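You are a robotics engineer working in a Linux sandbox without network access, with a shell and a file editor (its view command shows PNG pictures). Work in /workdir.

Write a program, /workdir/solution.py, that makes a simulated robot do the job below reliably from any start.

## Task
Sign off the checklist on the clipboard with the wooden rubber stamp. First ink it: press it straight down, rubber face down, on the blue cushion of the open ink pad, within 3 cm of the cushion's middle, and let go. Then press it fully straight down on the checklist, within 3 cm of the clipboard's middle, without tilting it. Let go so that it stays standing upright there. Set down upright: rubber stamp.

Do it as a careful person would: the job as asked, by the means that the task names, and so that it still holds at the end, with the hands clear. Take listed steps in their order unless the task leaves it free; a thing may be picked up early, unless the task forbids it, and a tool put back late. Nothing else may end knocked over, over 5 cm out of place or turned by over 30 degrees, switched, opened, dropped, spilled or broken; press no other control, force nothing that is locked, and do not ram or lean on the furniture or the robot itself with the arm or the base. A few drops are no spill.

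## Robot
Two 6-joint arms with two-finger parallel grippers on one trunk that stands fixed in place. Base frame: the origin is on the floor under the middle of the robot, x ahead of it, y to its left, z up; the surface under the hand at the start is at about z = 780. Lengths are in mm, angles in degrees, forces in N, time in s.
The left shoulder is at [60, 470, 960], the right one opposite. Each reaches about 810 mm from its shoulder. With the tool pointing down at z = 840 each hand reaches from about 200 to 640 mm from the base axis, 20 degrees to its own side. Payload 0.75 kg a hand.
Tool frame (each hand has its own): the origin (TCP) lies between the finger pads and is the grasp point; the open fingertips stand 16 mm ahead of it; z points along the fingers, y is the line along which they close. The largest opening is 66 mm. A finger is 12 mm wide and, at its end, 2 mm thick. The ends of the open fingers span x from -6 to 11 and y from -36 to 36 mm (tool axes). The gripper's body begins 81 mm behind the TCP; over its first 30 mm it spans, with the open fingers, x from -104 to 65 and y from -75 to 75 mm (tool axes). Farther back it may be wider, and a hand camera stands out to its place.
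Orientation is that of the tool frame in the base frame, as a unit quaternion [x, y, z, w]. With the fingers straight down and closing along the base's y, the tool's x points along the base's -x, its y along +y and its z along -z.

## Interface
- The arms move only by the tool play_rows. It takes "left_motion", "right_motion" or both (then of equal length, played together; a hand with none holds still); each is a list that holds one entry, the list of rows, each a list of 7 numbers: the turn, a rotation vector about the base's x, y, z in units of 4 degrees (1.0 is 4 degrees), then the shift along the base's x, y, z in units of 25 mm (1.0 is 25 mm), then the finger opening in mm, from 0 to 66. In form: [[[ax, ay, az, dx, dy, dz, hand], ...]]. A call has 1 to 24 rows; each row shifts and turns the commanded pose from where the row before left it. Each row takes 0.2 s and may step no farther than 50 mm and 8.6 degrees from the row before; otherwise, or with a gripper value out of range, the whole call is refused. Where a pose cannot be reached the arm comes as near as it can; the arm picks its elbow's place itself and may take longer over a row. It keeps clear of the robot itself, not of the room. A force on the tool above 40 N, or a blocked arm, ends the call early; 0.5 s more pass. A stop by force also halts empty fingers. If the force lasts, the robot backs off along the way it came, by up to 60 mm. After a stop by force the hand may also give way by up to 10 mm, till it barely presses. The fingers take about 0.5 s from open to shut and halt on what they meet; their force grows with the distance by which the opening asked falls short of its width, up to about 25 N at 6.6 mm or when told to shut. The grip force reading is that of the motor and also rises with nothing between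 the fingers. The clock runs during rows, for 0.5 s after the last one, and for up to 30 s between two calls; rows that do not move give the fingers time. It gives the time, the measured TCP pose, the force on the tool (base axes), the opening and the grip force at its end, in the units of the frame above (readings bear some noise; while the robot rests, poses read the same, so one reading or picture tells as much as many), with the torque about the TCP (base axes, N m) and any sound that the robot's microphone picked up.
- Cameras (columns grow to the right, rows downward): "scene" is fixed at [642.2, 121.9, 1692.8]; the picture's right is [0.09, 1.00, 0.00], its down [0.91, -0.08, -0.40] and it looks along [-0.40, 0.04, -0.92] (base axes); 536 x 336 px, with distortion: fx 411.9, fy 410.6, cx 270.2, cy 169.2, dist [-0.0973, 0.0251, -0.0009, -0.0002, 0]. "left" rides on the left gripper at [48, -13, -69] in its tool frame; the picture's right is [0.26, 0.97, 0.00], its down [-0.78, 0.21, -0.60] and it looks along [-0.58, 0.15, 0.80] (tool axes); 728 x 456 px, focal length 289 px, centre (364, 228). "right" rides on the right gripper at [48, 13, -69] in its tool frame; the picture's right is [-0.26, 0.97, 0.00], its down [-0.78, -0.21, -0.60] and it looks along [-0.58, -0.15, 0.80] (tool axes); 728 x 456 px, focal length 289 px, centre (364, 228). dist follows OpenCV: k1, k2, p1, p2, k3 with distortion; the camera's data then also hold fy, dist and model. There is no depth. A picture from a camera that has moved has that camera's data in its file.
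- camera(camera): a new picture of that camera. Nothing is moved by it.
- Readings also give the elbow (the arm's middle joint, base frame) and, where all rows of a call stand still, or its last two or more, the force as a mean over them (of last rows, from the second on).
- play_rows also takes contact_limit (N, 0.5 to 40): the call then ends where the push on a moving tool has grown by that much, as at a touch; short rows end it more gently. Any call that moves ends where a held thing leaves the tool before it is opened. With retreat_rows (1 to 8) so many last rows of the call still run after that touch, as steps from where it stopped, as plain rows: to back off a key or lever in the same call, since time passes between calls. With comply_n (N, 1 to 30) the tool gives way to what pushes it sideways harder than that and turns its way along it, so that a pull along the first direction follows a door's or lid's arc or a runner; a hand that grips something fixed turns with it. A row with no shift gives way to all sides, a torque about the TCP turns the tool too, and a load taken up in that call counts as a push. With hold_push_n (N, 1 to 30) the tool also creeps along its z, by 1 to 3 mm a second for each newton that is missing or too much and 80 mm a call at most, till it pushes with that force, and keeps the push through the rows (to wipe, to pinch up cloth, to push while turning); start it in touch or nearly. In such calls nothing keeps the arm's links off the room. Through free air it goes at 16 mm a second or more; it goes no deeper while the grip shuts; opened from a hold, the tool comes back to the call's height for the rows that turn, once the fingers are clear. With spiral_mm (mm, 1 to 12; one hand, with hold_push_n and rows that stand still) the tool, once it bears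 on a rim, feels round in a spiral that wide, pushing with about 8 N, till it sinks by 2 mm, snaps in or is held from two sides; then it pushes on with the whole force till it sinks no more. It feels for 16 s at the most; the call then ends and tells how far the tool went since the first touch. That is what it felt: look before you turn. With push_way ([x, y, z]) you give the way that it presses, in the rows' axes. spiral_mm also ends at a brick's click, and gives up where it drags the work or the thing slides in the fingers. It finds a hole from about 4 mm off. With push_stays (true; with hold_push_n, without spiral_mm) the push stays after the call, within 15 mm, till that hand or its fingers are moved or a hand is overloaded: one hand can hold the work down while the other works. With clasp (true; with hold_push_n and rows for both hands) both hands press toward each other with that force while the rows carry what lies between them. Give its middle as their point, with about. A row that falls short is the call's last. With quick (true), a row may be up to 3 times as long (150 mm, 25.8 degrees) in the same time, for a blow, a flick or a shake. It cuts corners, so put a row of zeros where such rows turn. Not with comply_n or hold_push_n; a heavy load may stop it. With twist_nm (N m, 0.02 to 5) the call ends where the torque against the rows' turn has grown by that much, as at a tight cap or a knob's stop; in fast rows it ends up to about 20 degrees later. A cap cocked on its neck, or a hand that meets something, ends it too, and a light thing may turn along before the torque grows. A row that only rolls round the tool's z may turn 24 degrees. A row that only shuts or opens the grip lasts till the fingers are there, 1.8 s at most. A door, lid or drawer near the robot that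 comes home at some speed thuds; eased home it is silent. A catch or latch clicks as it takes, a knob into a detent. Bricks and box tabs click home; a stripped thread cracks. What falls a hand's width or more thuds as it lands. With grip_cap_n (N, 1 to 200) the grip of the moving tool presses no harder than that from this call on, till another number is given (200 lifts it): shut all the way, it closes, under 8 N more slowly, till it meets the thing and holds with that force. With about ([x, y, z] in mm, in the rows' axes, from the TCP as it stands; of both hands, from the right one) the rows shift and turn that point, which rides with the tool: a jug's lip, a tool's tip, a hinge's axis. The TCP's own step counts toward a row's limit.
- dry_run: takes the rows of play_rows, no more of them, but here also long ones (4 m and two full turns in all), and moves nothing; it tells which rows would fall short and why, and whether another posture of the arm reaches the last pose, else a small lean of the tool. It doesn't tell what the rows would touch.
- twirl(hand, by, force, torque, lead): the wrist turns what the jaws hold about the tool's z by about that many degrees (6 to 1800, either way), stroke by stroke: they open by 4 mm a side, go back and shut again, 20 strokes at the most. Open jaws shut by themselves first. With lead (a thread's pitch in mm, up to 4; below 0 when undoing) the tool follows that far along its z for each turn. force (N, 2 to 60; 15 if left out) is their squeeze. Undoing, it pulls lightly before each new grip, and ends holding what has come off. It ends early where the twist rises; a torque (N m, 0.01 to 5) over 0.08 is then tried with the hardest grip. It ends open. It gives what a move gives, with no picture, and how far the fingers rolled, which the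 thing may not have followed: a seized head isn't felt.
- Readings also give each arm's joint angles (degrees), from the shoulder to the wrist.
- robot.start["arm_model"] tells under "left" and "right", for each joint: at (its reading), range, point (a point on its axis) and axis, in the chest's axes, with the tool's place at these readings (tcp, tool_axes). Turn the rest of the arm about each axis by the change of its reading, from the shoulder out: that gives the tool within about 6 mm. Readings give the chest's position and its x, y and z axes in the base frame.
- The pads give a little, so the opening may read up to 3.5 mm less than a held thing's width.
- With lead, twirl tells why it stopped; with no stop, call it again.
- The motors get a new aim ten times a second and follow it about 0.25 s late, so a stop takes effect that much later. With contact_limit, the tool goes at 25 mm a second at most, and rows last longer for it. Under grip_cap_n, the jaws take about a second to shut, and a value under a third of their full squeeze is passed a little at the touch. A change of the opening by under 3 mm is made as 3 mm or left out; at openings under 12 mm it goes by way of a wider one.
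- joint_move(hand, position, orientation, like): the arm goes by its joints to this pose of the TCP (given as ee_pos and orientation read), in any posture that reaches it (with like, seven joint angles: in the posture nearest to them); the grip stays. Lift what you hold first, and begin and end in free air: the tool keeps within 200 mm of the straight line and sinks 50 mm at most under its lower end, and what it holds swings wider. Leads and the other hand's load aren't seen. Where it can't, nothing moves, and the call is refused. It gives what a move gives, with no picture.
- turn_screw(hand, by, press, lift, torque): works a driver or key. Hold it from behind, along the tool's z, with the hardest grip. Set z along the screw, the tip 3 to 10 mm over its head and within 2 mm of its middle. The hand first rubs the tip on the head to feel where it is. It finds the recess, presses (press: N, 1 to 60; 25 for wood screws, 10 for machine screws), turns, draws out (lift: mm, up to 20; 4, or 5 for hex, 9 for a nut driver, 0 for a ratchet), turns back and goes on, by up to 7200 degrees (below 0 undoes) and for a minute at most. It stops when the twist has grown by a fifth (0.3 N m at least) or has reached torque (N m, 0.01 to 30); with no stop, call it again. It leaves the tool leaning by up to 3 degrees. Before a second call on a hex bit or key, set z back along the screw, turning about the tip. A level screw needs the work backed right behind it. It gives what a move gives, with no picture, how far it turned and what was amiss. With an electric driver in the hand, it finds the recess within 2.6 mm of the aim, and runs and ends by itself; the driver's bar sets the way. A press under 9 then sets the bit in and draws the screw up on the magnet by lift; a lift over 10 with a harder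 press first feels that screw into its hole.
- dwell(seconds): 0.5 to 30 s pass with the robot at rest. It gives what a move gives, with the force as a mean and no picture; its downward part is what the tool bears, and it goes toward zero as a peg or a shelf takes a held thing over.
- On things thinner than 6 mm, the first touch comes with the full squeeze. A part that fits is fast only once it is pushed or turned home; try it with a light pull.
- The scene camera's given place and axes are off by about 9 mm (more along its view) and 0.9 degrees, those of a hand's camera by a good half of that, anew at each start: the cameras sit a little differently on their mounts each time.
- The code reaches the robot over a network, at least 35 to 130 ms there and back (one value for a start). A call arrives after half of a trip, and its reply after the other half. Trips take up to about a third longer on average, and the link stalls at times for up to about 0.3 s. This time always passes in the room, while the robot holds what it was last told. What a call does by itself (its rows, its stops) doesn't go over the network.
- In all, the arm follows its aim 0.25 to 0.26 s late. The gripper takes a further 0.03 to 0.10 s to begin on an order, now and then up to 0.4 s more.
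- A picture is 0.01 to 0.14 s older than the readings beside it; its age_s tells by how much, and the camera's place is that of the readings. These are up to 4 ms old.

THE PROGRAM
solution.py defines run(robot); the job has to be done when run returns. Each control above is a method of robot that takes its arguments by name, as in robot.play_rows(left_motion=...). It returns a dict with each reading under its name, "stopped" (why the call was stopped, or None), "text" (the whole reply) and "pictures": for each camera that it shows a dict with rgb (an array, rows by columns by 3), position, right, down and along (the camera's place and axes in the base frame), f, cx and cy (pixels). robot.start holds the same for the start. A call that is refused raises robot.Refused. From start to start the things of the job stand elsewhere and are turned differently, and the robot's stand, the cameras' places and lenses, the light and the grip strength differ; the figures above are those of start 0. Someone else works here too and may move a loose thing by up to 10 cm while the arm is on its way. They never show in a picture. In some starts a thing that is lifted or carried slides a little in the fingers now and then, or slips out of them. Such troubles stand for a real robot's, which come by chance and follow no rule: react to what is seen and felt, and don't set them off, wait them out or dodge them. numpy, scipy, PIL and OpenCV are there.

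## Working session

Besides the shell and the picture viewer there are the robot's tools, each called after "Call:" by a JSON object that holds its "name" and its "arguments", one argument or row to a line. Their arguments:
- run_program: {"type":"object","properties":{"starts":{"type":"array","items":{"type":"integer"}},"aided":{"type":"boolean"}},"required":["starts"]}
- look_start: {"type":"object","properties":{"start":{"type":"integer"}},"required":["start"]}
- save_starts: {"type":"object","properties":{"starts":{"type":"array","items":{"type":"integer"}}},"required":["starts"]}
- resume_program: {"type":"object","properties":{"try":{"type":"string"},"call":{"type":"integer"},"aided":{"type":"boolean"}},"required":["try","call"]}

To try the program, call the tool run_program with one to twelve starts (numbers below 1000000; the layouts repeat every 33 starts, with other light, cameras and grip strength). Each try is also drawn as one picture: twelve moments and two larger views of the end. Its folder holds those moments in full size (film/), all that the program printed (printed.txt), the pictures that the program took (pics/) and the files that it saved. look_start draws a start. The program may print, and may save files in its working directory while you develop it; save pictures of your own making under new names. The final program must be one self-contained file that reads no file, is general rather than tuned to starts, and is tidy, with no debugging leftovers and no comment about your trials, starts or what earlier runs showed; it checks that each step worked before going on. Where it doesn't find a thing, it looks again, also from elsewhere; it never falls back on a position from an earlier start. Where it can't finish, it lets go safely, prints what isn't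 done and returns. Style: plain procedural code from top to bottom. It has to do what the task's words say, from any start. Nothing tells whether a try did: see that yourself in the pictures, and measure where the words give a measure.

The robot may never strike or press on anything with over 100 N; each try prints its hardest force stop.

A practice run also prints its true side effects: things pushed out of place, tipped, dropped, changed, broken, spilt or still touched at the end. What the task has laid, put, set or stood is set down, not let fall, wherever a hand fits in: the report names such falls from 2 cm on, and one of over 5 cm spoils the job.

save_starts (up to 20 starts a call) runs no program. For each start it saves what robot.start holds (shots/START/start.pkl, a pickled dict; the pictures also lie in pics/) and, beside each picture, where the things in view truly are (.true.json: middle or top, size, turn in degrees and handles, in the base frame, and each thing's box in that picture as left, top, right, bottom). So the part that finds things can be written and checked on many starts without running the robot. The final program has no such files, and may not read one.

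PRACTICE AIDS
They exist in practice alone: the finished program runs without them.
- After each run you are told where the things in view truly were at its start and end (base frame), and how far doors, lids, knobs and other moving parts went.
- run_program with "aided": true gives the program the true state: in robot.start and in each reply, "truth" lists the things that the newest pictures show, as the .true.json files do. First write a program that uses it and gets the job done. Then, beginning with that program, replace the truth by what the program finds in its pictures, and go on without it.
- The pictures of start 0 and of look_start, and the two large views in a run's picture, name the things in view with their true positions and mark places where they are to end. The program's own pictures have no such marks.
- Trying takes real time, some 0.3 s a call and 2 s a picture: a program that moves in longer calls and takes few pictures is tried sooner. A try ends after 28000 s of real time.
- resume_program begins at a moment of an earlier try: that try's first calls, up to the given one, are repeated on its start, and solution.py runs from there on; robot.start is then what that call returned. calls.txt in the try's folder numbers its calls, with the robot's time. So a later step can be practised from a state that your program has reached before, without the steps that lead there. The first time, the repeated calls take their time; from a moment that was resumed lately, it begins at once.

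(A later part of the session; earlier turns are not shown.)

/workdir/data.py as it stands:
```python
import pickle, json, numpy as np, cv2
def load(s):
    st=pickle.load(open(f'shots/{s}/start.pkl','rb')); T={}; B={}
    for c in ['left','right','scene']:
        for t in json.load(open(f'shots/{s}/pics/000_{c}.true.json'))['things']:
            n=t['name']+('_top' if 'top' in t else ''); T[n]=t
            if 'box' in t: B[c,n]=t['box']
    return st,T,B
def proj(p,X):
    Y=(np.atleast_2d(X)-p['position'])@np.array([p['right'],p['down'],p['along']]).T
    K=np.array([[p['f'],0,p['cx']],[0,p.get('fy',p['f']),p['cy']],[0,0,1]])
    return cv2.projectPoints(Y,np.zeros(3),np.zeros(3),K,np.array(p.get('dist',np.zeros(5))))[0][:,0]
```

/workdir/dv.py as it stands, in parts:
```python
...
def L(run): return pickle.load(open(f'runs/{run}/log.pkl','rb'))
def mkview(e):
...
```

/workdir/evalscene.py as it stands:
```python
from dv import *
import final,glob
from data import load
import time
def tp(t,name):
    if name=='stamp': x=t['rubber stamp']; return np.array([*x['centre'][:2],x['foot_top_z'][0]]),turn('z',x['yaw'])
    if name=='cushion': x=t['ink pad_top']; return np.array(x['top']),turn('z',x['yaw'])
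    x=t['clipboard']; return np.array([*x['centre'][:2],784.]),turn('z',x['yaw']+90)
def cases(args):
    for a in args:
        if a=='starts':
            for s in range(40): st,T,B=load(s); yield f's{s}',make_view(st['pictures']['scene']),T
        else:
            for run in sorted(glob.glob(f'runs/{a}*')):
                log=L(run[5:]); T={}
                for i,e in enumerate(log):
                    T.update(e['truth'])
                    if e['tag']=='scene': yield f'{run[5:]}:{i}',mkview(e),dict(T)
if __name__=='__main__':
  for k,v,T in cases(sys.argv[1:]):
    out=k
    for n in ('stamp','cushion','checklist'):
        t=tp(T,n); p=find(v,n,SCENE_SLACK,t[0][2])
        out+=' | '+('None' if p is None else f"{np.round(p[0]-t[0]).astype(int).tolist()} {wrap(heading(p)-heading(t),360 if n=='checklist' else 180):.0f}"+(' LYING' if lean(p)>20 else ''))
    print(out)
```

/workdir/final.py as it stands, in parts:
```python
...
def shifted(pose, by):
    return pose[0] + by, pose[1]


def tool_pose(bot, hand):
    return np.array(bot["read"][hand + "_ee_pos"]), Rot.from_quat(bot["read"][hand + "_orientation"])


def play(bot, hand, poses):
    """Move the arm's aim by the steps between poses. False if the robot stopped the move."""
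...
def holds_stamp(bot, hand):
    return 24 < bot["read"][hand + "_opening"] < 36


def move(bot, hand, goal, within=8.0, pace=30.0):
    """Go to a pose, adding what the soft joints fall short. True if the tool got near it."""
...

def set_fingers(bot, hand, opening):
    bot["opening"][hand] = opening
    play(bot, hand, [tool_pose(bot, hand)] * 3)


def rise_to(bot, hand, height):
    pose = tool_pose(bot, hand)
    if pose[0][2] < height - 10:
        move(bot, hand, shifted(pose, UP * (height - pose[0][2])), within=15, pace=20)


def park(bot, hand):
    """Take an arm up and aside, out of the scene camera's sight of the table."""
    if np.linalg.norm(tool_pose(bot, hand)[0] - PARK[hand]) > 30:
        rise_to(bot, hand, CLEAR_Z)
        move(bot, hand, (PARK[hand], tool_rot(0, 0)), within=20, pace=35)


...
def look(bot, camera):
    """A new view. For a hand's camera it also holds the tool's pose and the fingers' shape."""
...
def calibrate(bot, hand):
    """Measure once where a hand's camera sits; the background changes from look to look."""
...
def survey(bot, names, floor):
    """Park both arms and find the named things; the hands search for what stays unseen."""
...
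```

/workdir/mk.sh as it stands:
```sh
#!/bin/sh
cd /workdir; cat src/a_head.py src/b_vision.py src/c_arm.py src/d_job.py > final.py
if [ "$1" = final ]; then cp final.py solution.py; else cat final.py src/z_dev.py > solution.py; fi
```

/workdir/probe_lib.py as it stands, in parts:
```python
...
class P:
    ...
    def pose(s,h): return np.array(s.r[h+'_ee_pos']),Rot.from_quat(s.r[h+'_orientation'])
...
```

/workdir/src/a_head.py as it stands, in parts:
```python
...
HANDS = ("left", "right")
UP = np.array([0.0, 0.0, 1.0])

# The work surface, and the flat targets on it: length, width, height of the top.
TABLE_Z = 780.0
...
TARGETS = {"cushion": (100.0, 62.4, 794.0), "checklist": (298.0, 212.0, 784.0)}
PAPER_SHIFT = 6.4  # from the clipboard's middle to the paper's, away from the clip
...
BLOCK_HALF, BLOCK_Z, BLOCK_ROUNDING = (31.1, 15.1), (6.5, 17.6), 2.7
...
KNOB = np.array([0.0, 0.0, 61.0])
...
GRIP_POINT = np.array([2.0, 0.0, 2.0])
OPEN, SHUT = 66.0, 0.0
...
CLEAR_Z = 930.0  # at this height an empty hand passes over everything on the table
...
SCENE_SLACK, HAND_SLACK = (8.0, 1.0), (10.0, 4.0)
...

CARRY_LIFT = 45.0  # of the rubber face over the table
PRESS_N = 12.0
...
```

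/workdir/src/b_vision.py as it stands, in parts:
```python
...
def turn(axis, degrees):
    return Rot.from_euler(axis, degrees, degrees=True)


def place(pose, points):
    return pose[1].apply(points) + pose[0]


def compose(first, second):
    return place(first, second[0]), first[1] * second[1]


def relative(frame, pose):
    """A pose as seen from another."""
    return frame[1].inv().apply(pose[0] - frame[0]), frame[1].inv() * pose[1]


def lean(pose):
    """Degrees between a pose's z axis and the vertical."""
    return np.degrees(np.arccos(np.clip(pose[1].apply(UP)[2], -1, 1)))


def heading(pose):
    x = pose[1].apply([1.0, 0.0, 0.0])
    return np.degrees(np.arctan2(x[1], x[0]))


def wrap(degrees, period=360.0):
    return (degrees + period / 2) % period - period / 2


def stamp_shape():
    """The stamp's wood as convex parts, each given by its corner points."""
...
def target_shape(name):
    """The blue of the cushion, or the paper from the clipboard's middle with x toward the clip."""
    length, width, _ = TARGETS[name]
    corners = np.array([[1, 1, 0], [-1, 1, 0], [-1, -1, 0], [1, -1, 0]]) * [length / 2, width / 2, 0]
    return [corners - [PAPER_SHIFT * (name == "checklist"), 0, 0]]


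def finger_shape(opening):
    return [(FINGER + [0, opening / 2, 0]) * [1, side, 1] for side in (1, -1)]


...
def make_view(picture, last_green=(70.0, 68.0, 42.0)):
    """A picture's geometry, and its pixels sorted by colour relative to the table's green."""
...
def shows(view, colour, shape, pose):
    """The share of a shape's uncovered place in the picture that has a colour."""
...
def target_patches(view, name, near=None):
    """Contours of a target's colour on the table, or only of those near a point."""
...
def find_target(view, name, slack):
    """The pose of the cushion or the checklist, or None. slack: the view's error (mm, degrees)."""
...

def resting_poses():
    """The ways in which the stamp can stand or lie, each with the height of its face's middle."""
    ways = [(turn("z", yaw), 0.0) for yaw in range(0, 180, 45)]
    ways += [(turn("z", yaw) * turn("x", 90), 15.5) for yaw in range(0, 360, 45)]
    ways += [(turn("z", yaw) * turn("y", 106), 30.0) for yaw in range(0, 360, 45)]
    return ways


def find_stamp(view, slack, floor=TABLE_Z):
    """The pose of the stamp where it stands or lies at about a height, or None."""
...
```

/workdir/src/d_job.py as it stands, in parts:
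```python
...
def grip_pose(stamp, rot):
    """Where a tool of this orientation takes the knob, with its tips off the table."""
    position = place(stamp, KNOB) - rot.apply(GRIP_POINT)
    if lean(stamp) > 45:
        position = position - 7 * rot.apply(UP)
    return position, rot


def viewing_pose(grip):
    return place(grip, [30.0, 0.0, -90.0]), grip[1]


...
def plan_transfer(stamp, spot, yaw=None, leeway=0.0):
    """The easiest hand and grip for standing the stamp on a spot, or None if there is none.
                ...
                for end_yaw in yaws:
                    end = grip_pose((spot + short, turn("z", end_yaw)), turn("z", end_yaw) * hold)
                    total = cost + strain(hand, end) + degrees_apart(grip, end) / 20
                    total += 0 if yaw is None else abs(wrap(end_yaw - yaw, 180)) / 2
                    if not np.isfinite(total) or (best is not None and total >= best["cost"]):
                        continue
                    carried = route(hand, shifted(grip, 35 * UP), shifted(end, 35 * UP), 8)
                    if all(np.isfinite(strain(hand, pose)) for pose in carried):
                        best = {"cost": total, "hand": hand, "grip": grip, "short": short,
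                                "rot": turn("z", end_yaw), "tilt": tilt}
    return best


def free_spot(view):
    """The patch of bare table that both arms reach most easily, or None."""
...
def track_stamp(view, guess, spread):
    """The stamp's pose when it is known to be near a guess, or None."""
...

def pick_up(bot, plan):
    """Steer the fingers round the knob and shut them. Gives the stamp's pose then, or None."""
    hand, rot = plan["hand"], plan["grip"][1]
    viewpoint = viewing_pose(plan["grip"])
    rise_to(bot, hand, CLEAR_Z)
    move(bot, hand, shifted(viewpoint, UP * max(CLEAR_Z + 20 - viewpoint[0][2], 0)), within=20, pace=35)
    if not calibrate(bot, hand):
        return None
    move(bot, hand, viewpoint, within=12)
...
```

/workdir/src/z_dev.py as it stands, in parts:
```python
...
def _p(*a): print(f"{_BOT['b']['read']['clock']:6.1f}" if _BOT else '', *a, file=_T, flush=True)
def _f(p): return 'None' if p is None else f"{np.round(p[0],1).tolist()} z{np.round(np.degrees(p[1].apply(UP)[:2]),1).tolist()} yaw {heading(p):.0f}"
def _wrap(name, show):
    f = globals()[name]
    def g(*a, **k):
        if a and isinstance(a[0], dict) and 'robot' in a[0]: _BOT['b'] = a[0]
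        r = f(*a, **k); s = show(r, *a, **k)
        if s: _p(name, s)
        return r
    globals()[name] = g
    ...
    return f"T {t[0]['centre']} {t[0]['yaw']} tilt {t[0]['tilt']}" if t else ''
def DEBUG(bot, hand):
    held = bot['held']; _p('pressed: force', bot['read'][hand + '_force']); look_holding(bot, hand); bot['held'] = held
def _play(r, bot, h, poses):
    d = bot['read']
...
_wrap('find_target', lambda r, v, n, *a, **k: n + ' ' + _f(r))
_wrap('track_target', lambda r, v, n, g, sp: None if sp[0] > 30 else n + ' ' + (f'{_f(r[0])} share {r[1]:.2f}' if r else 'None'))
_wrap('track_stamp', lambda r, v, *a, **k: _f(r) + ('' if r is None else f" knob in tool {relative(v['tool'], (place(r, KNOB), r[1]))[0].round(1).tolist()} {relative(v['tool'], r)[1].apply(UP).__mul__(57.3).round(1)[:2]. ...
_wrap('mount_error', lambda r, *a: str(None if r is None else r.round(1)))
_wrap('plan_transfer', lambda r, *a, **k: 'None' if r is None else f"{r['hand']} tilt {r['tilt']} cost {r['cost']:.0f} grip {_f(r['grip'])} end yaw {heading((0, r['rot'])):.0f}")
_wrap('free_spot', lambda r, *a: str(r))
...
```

```bash
cd /workdir && cat evalhover.py dv.py mont.py && ls runs && python3 - <<'E'
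import json,glob
print(json.load(open(sorted(glob.glob('shots/0/pics/*scene*.true.json'))[0])))
E
```

```text
from evalscene import *
rng=np.random.default_rng(0)
for a in sys.argv[1:]:
  for run in sorted(glob.glob(f'runs/{a}*')):
    log=L(run[5:]); T={}; last=None
    for i,e in enumerate(log):
        T.update(e['truth'])
        if e['tag']=='scene' or not e['mount'][e['tag']]['known']: continue
        v=mkview(e); st=T['rubber stamp']; t=tp(T,'stamp')
        if e['read'][e['tag']+'_opening']>60:
            k=relative(v['tool'],(place(t,KNOB),t[1]))[0]
            if np.linalg.norm(k)<25: last=(v,t)
            continue
        for name in ('cushion','checklist'):
            g=tp(T,name)
            if np.linalg.norm((g[0]-t[0])[:2])>40 or last is None or t[0][2]-g[0][2]<10: continue
            p0=track_stamp(last[0],(place(last[0]['tool'],GRIP_POINT)-KNOB,last[1][1]),(6,6,6,4,4,6))
            if p0 is None: print('lost0',run,i); continue
            held=relative(last[0]['tool'],p0); p=track_stamp(v,compose(v['tool'],held),(4,2,6,6,6,6))
            if p is None: print('lost',run,i); continue
            v['covers']+=[place(p,q) for q in stamp_shape()]
            tilt=p0[1]*turn('z',-heading(p0)); res=[]
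            for j in range(4):
                guess=(g[0]+p0[0]-last[1][0]+np.r_[rng.normal(0,5,2),0],tilt*g[1]*turn('z',rng.normal(0,1)))
                r=track_target(v,name,guess,(8,8,5,2.5,2.5,5))
                if r is None: res.append('None'); continue
                th=relative(r[0],p); tt=relative(g,(np.array(st['centre'])-[0,0,39],t[1])); c=place(th,[0,0,39])-[0,0,39]
                res.append(f"{np.round(c-tt[0]).astype(int).tolist()} {lean(th):.1f} {r[1]:.2f}".replace(', ',','))
            print(run[5:],i,name[:3],'tilt',st['tilt'],'|',' | '.join(res))
import pickle,sys,numpy as np,cv2
from final import *
from PIL import Image
def L(run): return pickle.load(open(f'runs/{run}/log.pkl','rb'))
def mkview(e):
    cam=e['tag']; view=make_view(e['pic'])
    if cam in HANDS:
        mount=e['mount'][cam]
        rot = Rot.from_matrix(view["axes"].T @ mount["axes"])
        view["tool"] = (view["eye"] - rot.apply(mount["given"]), rot)
        view["eye"] = view["eye"] + rot.apply(mount["error"])
        view["covers"] = [place(view["tool"], part) for part in finger_shape(e["read"][cam + "_opening"])]
    return view
def proj(view,P):
    seen=(np.atleast_2d(P)-view['eye'])@view['axes'].T
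    return cv2.projectPoints(seen,np.zeros(3),np.zeros(3),view['lens'],view['dist'])[0][:,0]
def masks(v):
    im=np.zeros(v['table'].shape+(3,),np.uint8)
    for k,c in (('table',(0,110,0)),('dark',(60,60,60)),('checklist',(255,255,255)),('cushion',(0,80,255)),('stamp',(255,150,0))): im[v[k]]=c
    return im
def grid(ims,c=2):
    ims=[cv2.resize(i,(728,456)) if i.shape[1]!=728 else i for i in ims]
    while len(ims)%c: ims.append(ims[0]*0)
    Image.fromarray(np.vstack([np.hstack(ims[i:i+c]) for i in range(0,len(ims),c)])).save('m.png')
def f(p): return 'None' if p is None else f"{np.round(p[0],1).tolist()} z{np.round(np.degrees(p[1].apply(UP)[:2]),1).tolist()} yaw {heading(p):.0f}"
def draw(e,*things):
    v=mkview(e); im=e['pic']['rgb'].copy()
    for n,col in (('checklist',(255,0,0)),('stamp',(0,255,0))):
        for c in blobs(v[n],200): im[c[:,1],c[:,0]]=col
    for shape,pose in things:
        if pose is None: continue
        for part in shape:
            P=place(pose,part)
            if len(part)==4:
                P=np.vstack([np.linspace(P[i],P[(i+1)%4],60) for i in range(4)]); P=P[(P-v['eye'])@v['axes'][2]>20]
                for u in proj(v,P): cv2.circle(im,tuple(np.clip(u,-999,1999).astype(int).tolist()),1,(0,255,255),-1)
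            else: cv2.polylines(im,[cv2.convexHull(proj(v,P).astype(np.int32))],True,(0,255,255),1)
    return im
import sys,pickle
from PIL import Image, ImageDraw
log=pickle.load(open(sys.argv[1]+'/log.pkl','rb')); idx=[int(a) for a in sys.argv[2:]]
c=2; im=Image.new('RGB',(728*c,456*((len(idx)+c-1)//c)))
for j,i in enumerate(idx):
    a=Image.fromarray(log[i]['pic']['rgb']); ImageDraw.Draw(a).text((5,5),f"{i} {log[i]['tag']}",fill=(255,0,0)); im.paste(a,(728*(j%c),456*(j//c)))
im.save('m.png')
003_start0
004_start1
005_start11
005_start19
005_start29
006_start1
007_start6
008_start6
009_start0
009_start23
009_start6
010_start0
010_start1
010_start12
010_start2
010_start4
010_start6
{'time_s': 0.0, 'things': [{'name': 'rubber stamp', 'centre': [501.0, 71.0, 819.0], 'size': [62.0, 32.0, 78.0], 'yaw': -90.0, 'tilt': 0, 'foot_top_z': [780.0, 858.0], 'handles': [[501.0, 71.0, 841.0]], 'box': [220, 266, 250, 286]}, {'name': 'ink pad', 'top': [403.0, -83.0, 794.0], 'size': [96.0, 58.0], 'yaw': 157.0}, {'name': 'clipboard', 'centre': [367.0, 343.0, 789.0], 'size': [228.0, 320.0, 18.0], 'yaw': 3.0, 'tilt': 0, 'foot_top_z': [780.0, 798.0], 'box': [273, 157, 425, 267]}, {'name': 'ink pad', 'centre': [389.0, -116.0, 788.0], 'size': [110.0, 144.0, 16.0], 'yaw': 157.0, 'tilt': 0, 'foot_top_z': [780.0, 796.0], 'box': [111, 205, 189, 268]}]}
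```

View /workdir/start0/pics/000_scene.png

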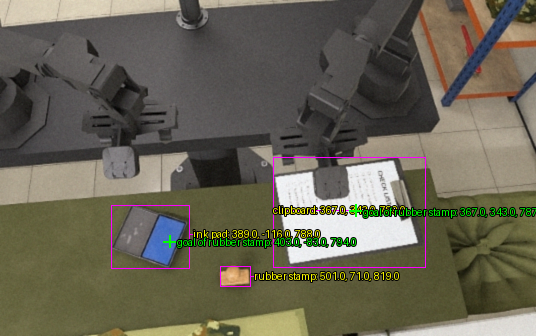

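```bash
cd /workdir && ./mk.sh && cat evalscene.py | head -40 && cat > evalhover2.py <<'E'
from evalscene import *
for a in sys.argv[1:]:
  for run in sorted(glob.glob(f'runs/{a}*')):
    log=L(run[5:]); T={}; last=None
    for i,e in enumerate(log):
        T.update(e['truth'])
        if e['tag']=='scene' or not e['mount'][e['tag']]['known']: continue
        v=mkview(e); st=T['rubber stamp']; t=tp(T,'stamp')
        if e['read'][e['tag']+'_opening']>60:
            k=relative(v['tool'],(place(t,KNOB),t[1]))[0]
            if np.linalg.norm(k)<25: last=(v,t)
            continue
        for name in ('cushion','checklist'):
            g=tp(T,name)
            if np.linalg.norm((g[0]-t[0])[:2])>40 or last is None or t[0][2]-g[0][2]<10: continue
            p0=track_stamp(last[0],(place(last[0]['tool'],GRIP_POINT)-KNOB,last[1][1]),(6,6,6,4,4,6))
            if p0 is None: print('lost0',run,i); continue
            held=relative(last[0]['tool'],p0); p=track_stamp(v,compose(v['tool'],held),(4,2,6,6,6,6))
            if p is None: print('lost',run,i); continue
            v['covers']+=[place(p,q) for q in stamp_shape()]
            tt=relative(g,(np.array(st['centre'])-[0,0,39],t[1]))
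            def show(r):
                if r is None: return 'None'
                th=relative(r,p); c=place(th,[0,0,39])-[0,0,39]
                if abs(wrap(heading(r)-heading(g)))>90: c=c*[-1,-1,1]
                return f"{np.round(c-tt[0]).astype(int).tolist()} {lean(th):.1f}".replace(', ',',')
            tilt=p0[1]*turn('z',-heading(p0))
            print(run[5:],i,name[:3],'tool',round(180-lean(v['tool'])),'tilt',st['tilt'],'| find',show(find_target(v,name,HAND_SLACK)),'| dead',show((g[0]+p0[0]-last[1][0],tilt*g[1])),'| plain',show(g))
E
python3 evalhover2.py 008 009 010
```

```text
from dv import *
import final,glob
from data import load
import time
def tp(t,name):
    if name=='stamp': x=t['rubber stamp']; return np.array([*x['centre'][:2],x['foot_top_z'][0]]),turn('z',x['yaw'])
    if name=='cushion': x=t['ink pad_top']; return np.array(x['top']),turn('z',x['yaw'])
    x=t['clipboard']; return np.array([*x['centre'][:2],784.]),turn('z',x['yaw']+90)
def cases(args):
    for a in args:
        if a=='starts':
            for s in range(40): st,T,B=load(s); yield f's{s}',make_view(st['pictures']['scene']),T
        else:
            for run in sorted(glob.glob(f'runs/{a}*')):
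                log=L(run[5:]); T={}
                for i,e in enumerate(log):
                    T.update(e['truth'])
                    if e['tag']=='scene': yield f'{run[5:]}:{i}',mkview(e),dict(T)
if __name__=='__main__':
  for k,v,T in cases(sys.argv[1:]):
    out=k
    for n in ('stamp','cushion','checklist'):
        t=tp(T,n); p=find(v,n,SCENE_SLACK,t[0][2])
        out+=' | '+('None' if p is None else f"{np.round(p[0]-t[0]).astype(int).tolist()} {wrap(heading(p)-heading(t),360 if n=='checklist' else 180):.0f}"+(' LYING' if lean(p)>20 else ''))
    print(out)
008_start6 5 cus tool 3 tilt 3 | find [-2,1,-1] 2.8 | dead [1,3,0] 2.9 | plain [-3,1,-2] 1.2
008_start6 6 cus tool 3 tilt 3 | find [-1,1,0] 1.9 | dead [3,3,0] 2.5 | plain [-1,1,-2] 3.5
008_start6 12 che tool 33 tilt 4 | find [-1,-1,0] 6.0 | dead [-6,3,4] 3.0 | plain [-8,0,1] 4.7
008_start6 13 che tool 42 tilt 3 | find [-1,0,0] 1.4 | dead [-7,1,6] 4.7 | plain [-8,-1,2] 4.4
008_start6 20 che tool 1 tilt 1 | find [-1,-1,-1] 0.8 | dead [0,0,0] 0.8 | plain [5,0,-3] 0.4
008_start6 26 che tool 1 tilt 5 | find None | dead [0,0,0] 4.3 | plain [4,-1,-3] 3.8
009_start0 7 cus tool 42 tilt 1 | find [0,2,1] 0.5 | dead [-1,1,3] 1.7 | plain [0,3,0] 0.7
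009_start0 8 cus tool 42 tilt 2 | find [0,1,0] 1.1 | dead [-1,2,2] 2.5 | plain [0,4,0] 0.4
009_start0 35 che tool 34 tilt 4 | find [-42,-8,-14] 5.2 | dead [4,0,-1] 3.1 | plain [0,1,-2] 4.0
009_start0 43 che tool 30 tilt 5 | find None | dead [4,-2,0] 9.1 | plain [1,0,-1] 7.9
009_start23 7 cus tool 5 tilt 3 | find [1,3,0] 2.0 | dead [-2,-6,1] 2.8 | plain [-2,-4,1] 2.0
009_start23 8 cus tool 5 tilt 3 | find [0,3,0] 2.7 | dead [-2,-5,1] 3.2 | plain [-2,-3,0] 2.4
009_start23 17 che tool 8 tilt 0 | find [1,1,-1] 0.8 | dead [2,-5,-1] 1.2 | plain [1,-4,0] 2.0
009_start23 25 che tool 1 tilt 1 | find [-8,-2,-6] 0.6 | dead [1,-1,-3] 0.9 | plain [-2,-1,-2] 2.1
009_start23 26 che tool 2 tilt 2 | find [-7,-3,-5] 1.9 | dead [1,-1,-2] 1.3 | plain [-2,-2,-2] 2.7
009_start6 7 cus tool 4 tilt 4 | find [-2,2,-1] 4.6 | dead [1,3,0] 4.2 | plain [-3,1,-1] 5.3
009_start6 8 cus tool 4 tilt 5 | find [-1,1,-1] 5.3 | dead [1,2,1] 4.9 | plain [-3,0,-1] 6.3
009_start6 19 cus tool 4 tilt 4 | find [-2,1,-1] 5.7 | dead [-1,1,1] 4.5 | plain [-3,1,-1] 6.2
009_start6 20 cus tool 4 tilt 4 | find [0,0,1] 4.8 | dead [-1,0,2] 3.6 | plain [-3,1,0] 5.4
010_start0 8 cus tool 44 tilt 10 | find [0,2,0] 8.2 | dead [-1,2,2] 7.9 | plain [0,4,0] 8.1
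010_start0 9 cus tool 36 tilt 2 | find [0,1,0] 1.2 | dead [-1,2,1] 1.9 | plain [-1,3,-1] 1.1
010_start0 18 che tool 38 tilt 5 | find [-39,-7,-12] 1.8 | dead [4,1,-1] 2.7 | plain [1,2,-3] 1.9
010_start0 19 che tool 39 tilt 6 | find [1,0,0] 3.7 | dead [4,2,-2] 3.6 | plain [1,2,-3] 2.0
010_start0 20 che tool 40 tilt 6 | find [1,0,0] 4.1 | dead [3,1,-2] 4.0 | plain [1,2,-3] 2.4
010_start0 21 che tool 37 tilt 4 | find [0,1,0] 1.5 | dead [3,2,-2] 1.4 | plain [1,2,-3] 0.9
010_start0 22 che tool 36 tilt 2 | find [0,0,0] 0.5 | dead [3,1,-1] 0.3 | plain [1,2,-2] 1.5
010_start0 23 che tool 37 tilt 3 | find [0,0,0] 1.0 | dead [3,1,-1] 0.8 | plain [1,1,-3] 1.4
010_start1 8 cus tool 4 tilt 2 | find [2,-3,0] 3.0 | dead [1,-1,0] 1.3 | plain [-3,-1,-1] 3.6
010_start1 9 cus tool 4 tilt 0 | find [1,-3,0] 1.5 | dead [1,0,0] 1.2 | plain [-3,-1,-2] 2.2
010_start1 28 che tool 26 tilt 6 | find None | dead [7,-7,4] 4.4 | plain [3,-4,1] 2.4
010_start1 37 che tool 31 tilt 8 | find [-70,-11,-22] 4.4 | dead [1,1,-5] 8.3 | plain [-2,5,-8] 5.2
010_start1 45 che tool 25 tilt 7 | find None | dead [6,-7,3] 6.3 | plain [3,-4,0] 4.0
010_start12 8 cus tool 4 tilt 2 | find [-4,-1,1] 5.5 | dead [2,-2,0] 5.2 | plain [2,-1,0] 5.8
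010_start12 9 cus tool 3 tilt 0 | find [-3,-1,1] 3.9 | dead [0,-2,-1] 4.4 | plain [1,-1,0] 4.4
010_start12 19 che tool 12 tilt 2 | find None | dead [5,4,1] 3.3 | plain [2,2,2] 1.8
010_start12 28 che tool 12 tilt 2 | find [-22,-9,0] 2.4 | dead [4,3,1] 4.7 | plain [1,1,2] 2.2
010_start12 29 che tool 11 tilt 3 | find [-12,-12,1] 3.5 | dead [4,4,0] 5.2 | plain [2,1,3] 2.0
010_start2 7 cus tool 2 tilt 1 | find [-1,0,1] 1.5 | dead [0,1,1] 1.2 | plain [1,1,0] 0.7
010_start2 8 cus tool 2 tilt 1 | find [-1,1,0] 0.7 | dead [1,2,0] 1.3 | plain [1,2,-1] 0.6
010_start2 18 che tool 47 tilt 1 | find [-1,-2,1] 0.8 | dead [0,0,2] 1.0 | plain [-3,-2,1] 0.4
010_start2 19 che tool 48 tilt 2 | find [0,-1,1] 0.6 | dead [0,0,2] 1.6 | plain [-3,-2,0] 1.2
010_start6 7 cus tool 2 tilt 2 | find [-1,1,0] 3.1 | dead [2,3,1] 2.4 | plain [-2,1,0] 3.7
010_start6 8 cus tool 2 tilt 2 | find [-1,1,0] 3.2 | dead [1,2,1] 2.6 | plain [-3,1,-1] 3.9
010_start6 17 che tool 38 tilt 0 | find None | dead [-7,1,7] 2.1 | plain [-9,-1,3] 2.7
010_start6 18 che tool 39 tilt 1 | find None | dead [-8,0,7] 3.0 | plain [-9,-2,3] 1.9
```

```bash
cd /workdir && cp -r src src_bak1 && python3 - <<'E'
import re
p='src/d_job.py'; s=open(p).read()
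head=s[:s.index('def pick_up(')]
new='''def as_surveyed(bot, error):
    """Whether the gap between a hand's and the scene camera's place for the stamp is their usual one."""
    if np.linalg.norm(error) > 55:
        return False
    usual, bot["scene error"] = bot["scene error"], error
    return usual is None or np.linalg.norm(error - usual) < 20


def pick_up(bot, plan):
    """Steer the fingers round the knob and shut them. True if they then hold it."""
    hand, rot = plan["hand"], plan["grip"][1]
    viewpoint = viewing_pose(plan["grip"])
    rise_to(bot, hand, CLEAR_Z)
    move(bot, hand, shifted(viewpoint, UP * max(CLEAR_Z + 20 - viewpoint[0][2], 0)), within=20, pace=35)
    if not calibrate(bot, hand):
        return False
    move(bot, hand, viewpoint, within=12)
    stamp = find_stamp(look(bot, hand), HAND_SLACK, TABLE_Z + 7)
    if stamp is None or np.linalg.norm((place(stamp, KNOB) - plan["knob"])[:2]) > 55:
        return False
    for back in (45, 0, 0, 0, 0):
        grip = grip_pose(stamp, rot)
        if not move(bot, hand, shifted(grip, -back * rot.apply(UP)), within=5 if back else 1.5, pace=12):
            return False
        view = look(bot, hand)
        stamp = track_stamp(view, stamp, (6, 6, 6, 3, 3, 5))
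        if stamp is None:
            return False
        off = np.abs(relative(view["tool"], grip_pose(stamp, rot))[0])
        if np.all(off < [2.0, 2.5, 4.0]):
            break
    if np.any(off > [4.0, 6.0, 7.0]) or not as_surveyed(bot, (place(stamp, KNOB) - plan["knob"]) * [1, 1, 0]):
        return False
    bot["held"] = relative(view["tool"], stamp)
    set_fingers(bot, hand, SHUT)
    return holds_stamp(bot, hand) and look_holding(bot, hand) is not None


def look_holding(bot, hand):
    """A view in which the held stamp is measured anew, as it may slide; None if it is not there."""
    view = look(bot, hand)
    stamp = track_stamp(view, compose(view["tool"], bot["held"]), (4, 2, 6, 6, 6, 6))
    if stamp is None:
        return None
    bot["held"] = relative(view["tool"], stamp)
    view["covers"] += [place(stamp, part) for part in stamp_shape()]
    return view


def tool_for(bot, stamp):
    """The tool pose that puts the held stamp at a pose."""
    return compose(stamp, relative(bot["held"], (np.zeros(3), Rot.identity())))


def line_up(bot, plan, name):
    """Bring the rubber face level and close over its place. Gives the gap left, or None."""
    hand = plan["hand"]
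    spot = shifted(plan["end"], bot["scene error"])
    for gap in (CARRY_LIFT - 10, *[HOVER] * 5):
        goal = tool_for(bot, shifted(spot, gap * UP))
        if not move(bot, hand, goal, within=2.5 if gap == HOVER else 8, pace=18):
            return None
        view = look_holding(bot, hand)
        if view is None:
            return None
        if name == "cushion":
            cushion = find_target(view, name, HAND_SLACK)
            if cushion is None:
                return None
            shift = (cushion[0] + plan["short"] - spot[0]) * [1, 1, 0]
            if np.linalg.norm(shift) > 30 or abs(wrap(heading(cushion) - heading(spot), 180)) > 30:
                return None
            spot = shifted(spot, shift)
        there = relative(spot, compose(view["tool"], bot["held"]))
        if np.hypot(*there[0][:2]) < 4 and lean(there) < 2 and gap == HOVER:
            break
    if name == "table" and shows(view, "table", footprint_shape(), spot) < 0.9:
        return None
    return there[0][2] if np.hypot(*there[0][:2]) < 9 and lean(there) < 5 else None


def press_down(bot, hand, gap, force):
    """Lower the stamp straight down till it bears with a force, then take that force off."""
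    anchor, free_air, loading = tool_pose(bot, hand), FRICTION_N, []
    for _ in range(40):
        now = tool_pose(bot, hand)
        aim = (np.array([*(anchor[0][:2] + now[0][:2]) / 2, now[0][2] - 4]), anchor[1])
        if not play(bot, hand, [now, aim]) or not holds_stamp(bot, hand):
            return False
        after, push = tool_pose(bot, hand), bot["read"][hand + "_force"][2]
        sunk, depth = now[0][2] - after[0][2], anchor[0][2] - after[0][2]
        if sunk > 2.8 and depth < gap:
            free_air = push
        if push < free_air + 2 or depth < gap - 10:
            loading = []
        else:
            loading.append((aim, now))
        if loading and (push > free_air + force or depth > gap + 16):
            break
    pressed = bool(loading) and push > free_air + force / 2
    wait(bot, hand)
    back = [after]
    for aim, now in reversed(loading):
        back.append((back[-1][0] + now[0] - aim[0], now[1] * aim[1].inv() * back[-1][1]))
    return play(bot, hand, back) and pressed and holds_stamp(bot, hand)


def let_go(bot, hand):
    """Open the fingers and lift them straight off the knob."""
    set_fingers(bot, hand, OPEN)
    move(bot, hand, shifted(tool_pose(bot, hand), 50 * UP), within=12, pace=10)


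def transfer(bot, plan, name, surveyed):
    """Carry the stamp to its place and press it down, or else put it back. True if it was pressed."""
    hand, pressed = plan["hand"], False
    if pick_up(bot, plan):
        taken = tool_pose(bot, hand)
        lifted = shifted(taken, (CARRY_LIFT - 7) * UP)
        gap = line_up(bot, plan, name) if move(bot, hand, lifted, within=8, pace=10) else None
        if name == "checklist" and has_moved(name, surveyed, look(bot, "scene")):
            gap = None
        if gap is not None:
            pressed = press_down(bot, hand, gap, PRESS_N if name in TARGETS else TOUCH_N)
        elif holds_stamp(bot, hand):
            rise_to(bot, hand, lifted[0][2])
            move(bot, hand, lifted, pace=18)
            move(bot, hand, shifted(taken, HOVER * UP), within=3, pace=10)
            press_down(bot, hand, tool_pose(bot, hand)[0][2] - taken[0][2], TOUCH_N)
    let_go(bot, hand)
    return pressed


def stands_on(stamp, target, name):
    """Whether the stamp stands upright near the target's middle."""
    there = relative(target, stamp)
    return bool(np.hypot(*there[0][:2]) < ACCEPTED[name] and lean(there) < 10)


def stamp_on(bot, name):
    """Press the stamp on a target and leave it standing there. True once that is seen."""
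    pressed = False
    for attempts_left in reversed(range(ATTEMPTS + 1)):
        found, view = survey(bot, ("stamp", name), TARGETS[name][2] if pressed else TABLE_Z + 7)
        stamp, target = found["stamp"], found[name]
        if stamp is None or target is None:
            print("Cannot find the", "stamp." if stamp is None else name + ".")
            return False
        if pressed and stands_on(stamp, target, name):
            return True
        if not attempts_left:
            return False
        middle = np.array([*target[0][:2], TARGETS[name][2]])
        if name == "cushion":
            plan = plan_transfer(stamp, middle, yaw=heading(target))
        else:
            plan = plan_transfer(stamp, middle, leeway=12.0)
        pressed = plan is not None and transfer(bot, plan, name, view)
        if plan is None:
            spot = free_spot(view)
            plan = None if spot is None else plan_transfer(stamp, spot)
            if plan is None:
                print("No arm can take the stamp toward the", name + ".")
                return False
            transfer(bot, plan, "table", view)


def run(robot):
    bot = {"robot": robot, "read": robot.start, "opening": dict.fromkeys(HANDS, OPEN),
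           "green": {}, "mount": {}, "scene error": None}
    for camera, picture in robot.start["pictures"].items():
        view = make_view(picture)
        bot["green"][camera] = view["green"]
        if camera in HANDS:
            position, rot = tool_pose(bot, camera)
            bot["mount"][camera] = {"given": rot.inv().apply(view["eye"] - position),
                                    "axes": rot.inv().apply(view["axes"]),
                                    "error": np.zeros(3), "known": False}
    if not stamp_on(bot, "cushion"):
        print("Not done: the stamp is not inked, and the checklist is not stamped.")
    elif not stamp_on(bot, "checklist"):
        print("Not done: the stamp is inked, but does not stand pressed on the checklist.")
    else:
        print("Done: the stamp was inked and stands on the checklist.")
    for hand in HANDS:
        park(bot, hand)
'''
head=head.replace('''best = {"cost": total, "hand": hand, "grip": grip, "short": short,
                                "rot": turn("z", end_yaw), "tilt": tilt}''','''best = {"cost": total, "hand": hand, "knob": place(stamp, KNOB), "grip": grip,
                                "end": (spot + short, turn("z", end_yaw)), "short": short}''')
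open(p,'w').write(head+new)

p='src/c_arm.py'; s=open(p).read()
s=s.replace('''def set_fingers(bot, hand, opening):
    bot["opening"][hand] = opening
    play(bot, hand, [tool_pose(bot, hand)] * 3)
''','''def wait(bot, hand):
    play(bot, hand, [tool_pose(bot, hand)] * 3)


def set_fingers(bot, hand, opening):
    bot["opening"][hand] = opening
    wait(bot, hand)
''')
open(p,'w').write(s)

p='src/b_vision.py'; s=open(p).read()
s=s.replace('''def finger_shape(opening):''','''def footprint_shape():
    """The room that the stamp needs on the table."""
    return [RECTANGLE * [BLOCK_HALF[0] + 8, BLOCK_HALF[1] + 8, 0]]


def finger_shape(opening):''')
s=s.replace('''    corners = np.array([[1, 1, 0], [-1, 1, 0], [-1, -1, 0], [1, -1, 0]]) * [length / 2, width / 2, 0]
    return [corners - [PAPER_SHIFT * (name == "checklist"), 0, 0]]''','''    return [RECTANGLE * [length / 2, width / 2, 0] - [PAPER_SHIFT * (name == "checklist"), 0, 0]]''')
s=s.replace('''def resting_poses():''','''def has_moved(name, before, after):
    """Whether a target and the bare table have changed places between two views of a fixed camera."""
    changed = (before[name] & after["table"]) | (after[name] & before["table"])
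    area = sum(cv2.contourArea(contour) for contour in target_patches(before, name))
    return cv2.medianBlur(changed.astype(np.uint8), 3).sum() > 0.02 * area


def resting_poses():''')
open(p,'w').write(s)

p='src/a_head.py'; s=open(p).read()
s=s.replace('''UP = np.array([0.0, 0.0, 1.0])
''','''UP = np.array([0.0, 0.0, 1.0])
RECTANGLE = np.array([[1, 1, 0], [-1, 1, 0], [-1, -1, 0], [1, -1, 0]])
''')
s=s[:s.index('CARRY_LIFT = 45.0')]+'''MAX_TILT = 50  # degrees between the fingers and the stamp's handle
CARRY_LIFT, HOVER = 45.0, 20.0  # of the rubber face: over the table on the way, over its place at last
FRICTION_N = 6.0  # what the force reads while the hand sinks through free air
PRESS_N, TOUCH_N = 12.0, 3.0  # for stamping, and for only setting down
ACCEPTED = {"cushion": 22.0, "checklist": 24.0}  # mm from the middle
ATTEMPTS = 7  # for each of the two steps
'''
open(p,'w').write(s)

p='src/z_dev.py'; s=open(p).read()
s=s.replace('''def DEBUG(bot, hand):
    held = bot['held']; _p('pressed: force', bot['read'][hand + '_force']); look_holding(bot, hand); bot['held'] = held
''','''_wait = wait
def wait(bot, hand):
    import sys
    _wait(bot, hand)
    if sys._getframe(1).f_code.co_name == 'press_down':
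        held = bot['held']; _p('pressed: force', bot['read'][hand + '_force']); look_holding(bot, hand); bot['held'] = held
''')
s=s.replace('''f"{r['hand']} tilt {r['tilt']} cost {r['cost']:.0f} grip {_f(r['grip'])} end yaw {heading((0, r['rot'])):.0f}"''','''f"{r['hand']} tilt {180 - lean(r['grip']):.0f} cost {r['cost']:.0f} grip {r['grip'][0].round().tolist()} end {r['end'][0].round().tolist()} {heading(r['end']):.0f}"''')
s=s.replace('''_wrap('track_target', lambda r, v, n, g, sp: None if sp[0] > 30 else n + ' ' + (f'{_f(r[0])} share {r[1]:.2f}' if r else 'None'))
''','''_wrap('has_moved', lambda r, *a: str(r))
_wrap('as_surveyed', lambda r, b, e: f'{r} {e.round(1).tolist()}')
''')
open(p,'w').write(s)
E
./mk.sh && python3 -c "import solution" && rm -f trace.txt moves.txt && python3 -m pyflakes final.py 2>&1 | head
```

```text
python3.13: No module named pyflakes
```

Call:
{"name": "run_program", "arguments": {
  "starts": [3,4,5,7,8,9],
  "aided": true
}}

```text
start 3: the program ran to its end; ended at 470 s after 394 calls; force stops 0; side effects: none; picture: runs/011_start3/film.png
truly, at the start (base frame, mm): rubber stamp middle [450.0, -118.0, 819.0], turned -90.0 degrees; ink pad top [456.0, -430.0, 794.0], turned 144.0 degrees; clipboard middle [453.0, 116.0, 789.0], turned -165.0 degrees; ink pad middle [435.0, -459.0, 788.0], turned 144.0 degrees
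truly, at the end (base frame, mm): rubber stamp middle [479.0, -452.0, 834.0], turned -37.0 degrees; ink pad top [456.0, -430.0, 794.0], turned 144.0 degrees; clipboard middle [453.0, 116.0, 789.0], turned -165.0 degrees; ink pad middle [435.0, -459.0, 788.0], turned 144.0 degrees
Not done: the stamp is inked, but does not stand pressed on the checklist.

start 4: the program ran to its end; ended at 376 s after 290 calls; force stops 0; side effects: none; picture: runs/011_start4/film.png
truly, at the start (base frame, mm): rubber stamp middle [518.0, -72.0, 819.0], turned -90.0 degrees; ink pad top [364.0, -161.0, 794.0], turned -6.0 degrees; clipboard middle [430.0, 150.0, 789.0], turned 0.0 degrees; ink pad middle [368.0, -125.0, 788.0], turned -6.0 degrees; shirt back panel middle [690.0, -141.0, 783.0], its own corners [[594.0, 148.0, 783.0], [600.0, -425.0, 782.0], [638.0, -406.0, 784.0], [711.0, 20.0, 785.0]], 57% lying open
truly, at the end (base frame, mm): rubber stamp middle [541.0, -69.0, 819.0], turned -92.0 degrees; ink pad top [364.0, -161.0, 794.0], turned -6.0 degrees; clipboard middle [430.0, 150.0, 789.0], turned 0.0 degrees
Not done: the stamp is not inked, and the checklist is not stamped.

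start 5: the program ran to its end; ended at 518 s after 456 calls; force stops 0; side effects: none; picture: runs/011_start5/film.png
truly, at the start (base frame, mm): rubber stamp middle [327.0, -99.0, 819.0], turned -90.0 degrees; ink pad top [319.0, -354.0, 794.0], turned -35.0 degrees; clipboard middle [397.0, 189.0, 789.0], turned -179.0 degrees; ink pad middle [340.0, -324.0, 788.0], turned -35.0 degrees; shirt back panel middle [640.0, -141.0, 783.0], its own corners [[544.0, 148.0, 783.0], [550.0, -425.0, 782.0], [588.0, -406.0, 784.0], [661.0, 20.0, 785.0]], 57% lying open; looped cloth scrap middle [660.0, 287.0, 785.0]; shirt back panel middle [723.0, -132.0, 782.0], its own corners [[534.0, 143.0, 782.0], [548.0, -412.0, 782.0], [896.0, -388.0, 782.0], [826.0, 63.0, 783.0]], 100% lying open; shirt back panel middle [726.0, -123.0, 780.0], its own corners [[529.0, 162.0, 780.0], [554.0, -423.0, 780.0], [904.0, -386.0, 780.0], [876.0, 163.0, 780.0]], 100% lying open; shirt back panel middle [729.0, -139.0, 781.0], its own corners [[542.0, 156.0, 781.0], [551.0, -442.0, 780.0], [904.0, -411.0, 780.0], [881.0, 142.0, 781.0]], 100% lying open
truly, at the end (base frame, mm): rubber stamp middle [327.0, -209.0, 823.0], turned -77.0 degrees; clipboard middle [397.0, 189.0, 789.0], turned -179.0 degrees; ink pad middle [340.0, -324.0, 788.0], turned -35.0 degrees; shirt back panel middle [640.0, -141.0, 783.0], its own corners [[544.0, 148.0, 783.0], [550.0, -425.0, 782.0], [588.0, -406.0, 784.0], [661.0, 20.0, 785.0]], 57% lying open
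Not done: the stamp is inked, but does not stand pressed on the checklist.

start 7: the program ran to its end; ended at 462 s after 397 calls; force stops 0; side effects: none; picture: runs/011_start7/film.png
truly, at the start (base frame, mm): rubber stamp middle [344.0, -172.0, 819.0], turned -90.0 degrees; ink pad top [468.0, -154.0, 794.0], turned -23.0 degrees; clipboard middle [425.0, 212.0, 789.0], turned -2.0 degrees; ink pad middle [482.0, -121.0, 788.0], turned -23.0 degrees
truly, at the end (base frame, mm): rubber stamp middle [468.0, -157.0, 833.0], turned -25.0 degrees; ink pad top [468.0, -154.0, 794.0], turned -23.0 degrees; clipboard middle [425.0, 212.0, 789.0], turned -2.0 degrees
Not done: the stamp is inked, but does not stand pressed on the checklist.

start 8: the program ran to its end; ended at 112 s after 89 calls; force stops 1, the hardest at 40 N; side effects: none; picture: runs/011_start8/film.png
truly, at the start (base frame, mm): rubber stamp middle [481.0, 11.0, 819.0], turned -90.0 degrees; ink pad top [421.0, -100.0, 794.0], turned 131.0 degrees; clipboard middle [438.0, 432.0, 789.0], turned 65.0 degrees; uncut label strip middle [666.0, -708.0, 750.0], its own corners [[365.0, -635.0, 750.0], [357.0, -693.0, 750.0], [967.0, -781.0, 750.0], [975.0, -723.0, 750.0]], 100% lying open; looped cloth scrap middle [710.0, 337.0, 785.0]; bundle ticket middle [716.0, 369.0, 780.0], its own corners [[680.0, 385.0, 780.0], [691.0, 340.0, 780.0], [751.0, 354.0, 780.0], [741.0, 399.0, 780.0]], 100% lying open
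truly, at the end (base frame, mm): rubber stamp middle [427.0, 426.0, 823.0], turned 136.0 degrees; ink pad top [421.0, -100.0, 794.0], turned 131.0 degrees; clipboard middle [438.0, 432.0, 789.0], turned 65.0 degrees
Done: the stamp was inked and stands on the checklist.

start 9: the program ran to its end; ended at 105 s after 100 calls; force stops 0; side effects: none; picture: runs/011_start9/film.png
truly, at the start (base frame, mm): rubber stamp middle [324.0, 163.0, 819.0], turned -90.0 degrees; ink pad top [429.0, -4.0, 794.0], turned -139.0 degrees; clipboard middle [416.0, 428.0, 789.0], turned 177.0 degrees; ink pad middle [453.0, -31.0, 788.0], turned -139.0 degrees; looped cloth scrap middle [710.0, 387.0, 785.0]; bundle ticket middle [716.0, 419.0, 780.0], its own corners [[680.0, 435.0, 780.0], [691.0, 390.0, 780.0], [751.0, 404.0, 780.0], [741.0, 449.0, 780.0]], 100% lying open; shirt back panel middle [690.0, -41.0, 783.0], its own corners [[594.0, 248.0, 783.0], [600.0, -325.0, 782.0], [638.0, -306.0, 784.0], [711.0, 120.0, 785.0]], 57% lying open
truly, at the end (base frame, mm): rubber stamp middle [421.0, 437.0, 823.0], turned -152.0 degrees; ink pad top [429.0, -4.0, 794.0], turned -139.0 degrees; clipboard middle [416.0, 428.0, 789.0], turned 177.0 degrees
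Done: the stamp was inked and stands on the checklist.
```

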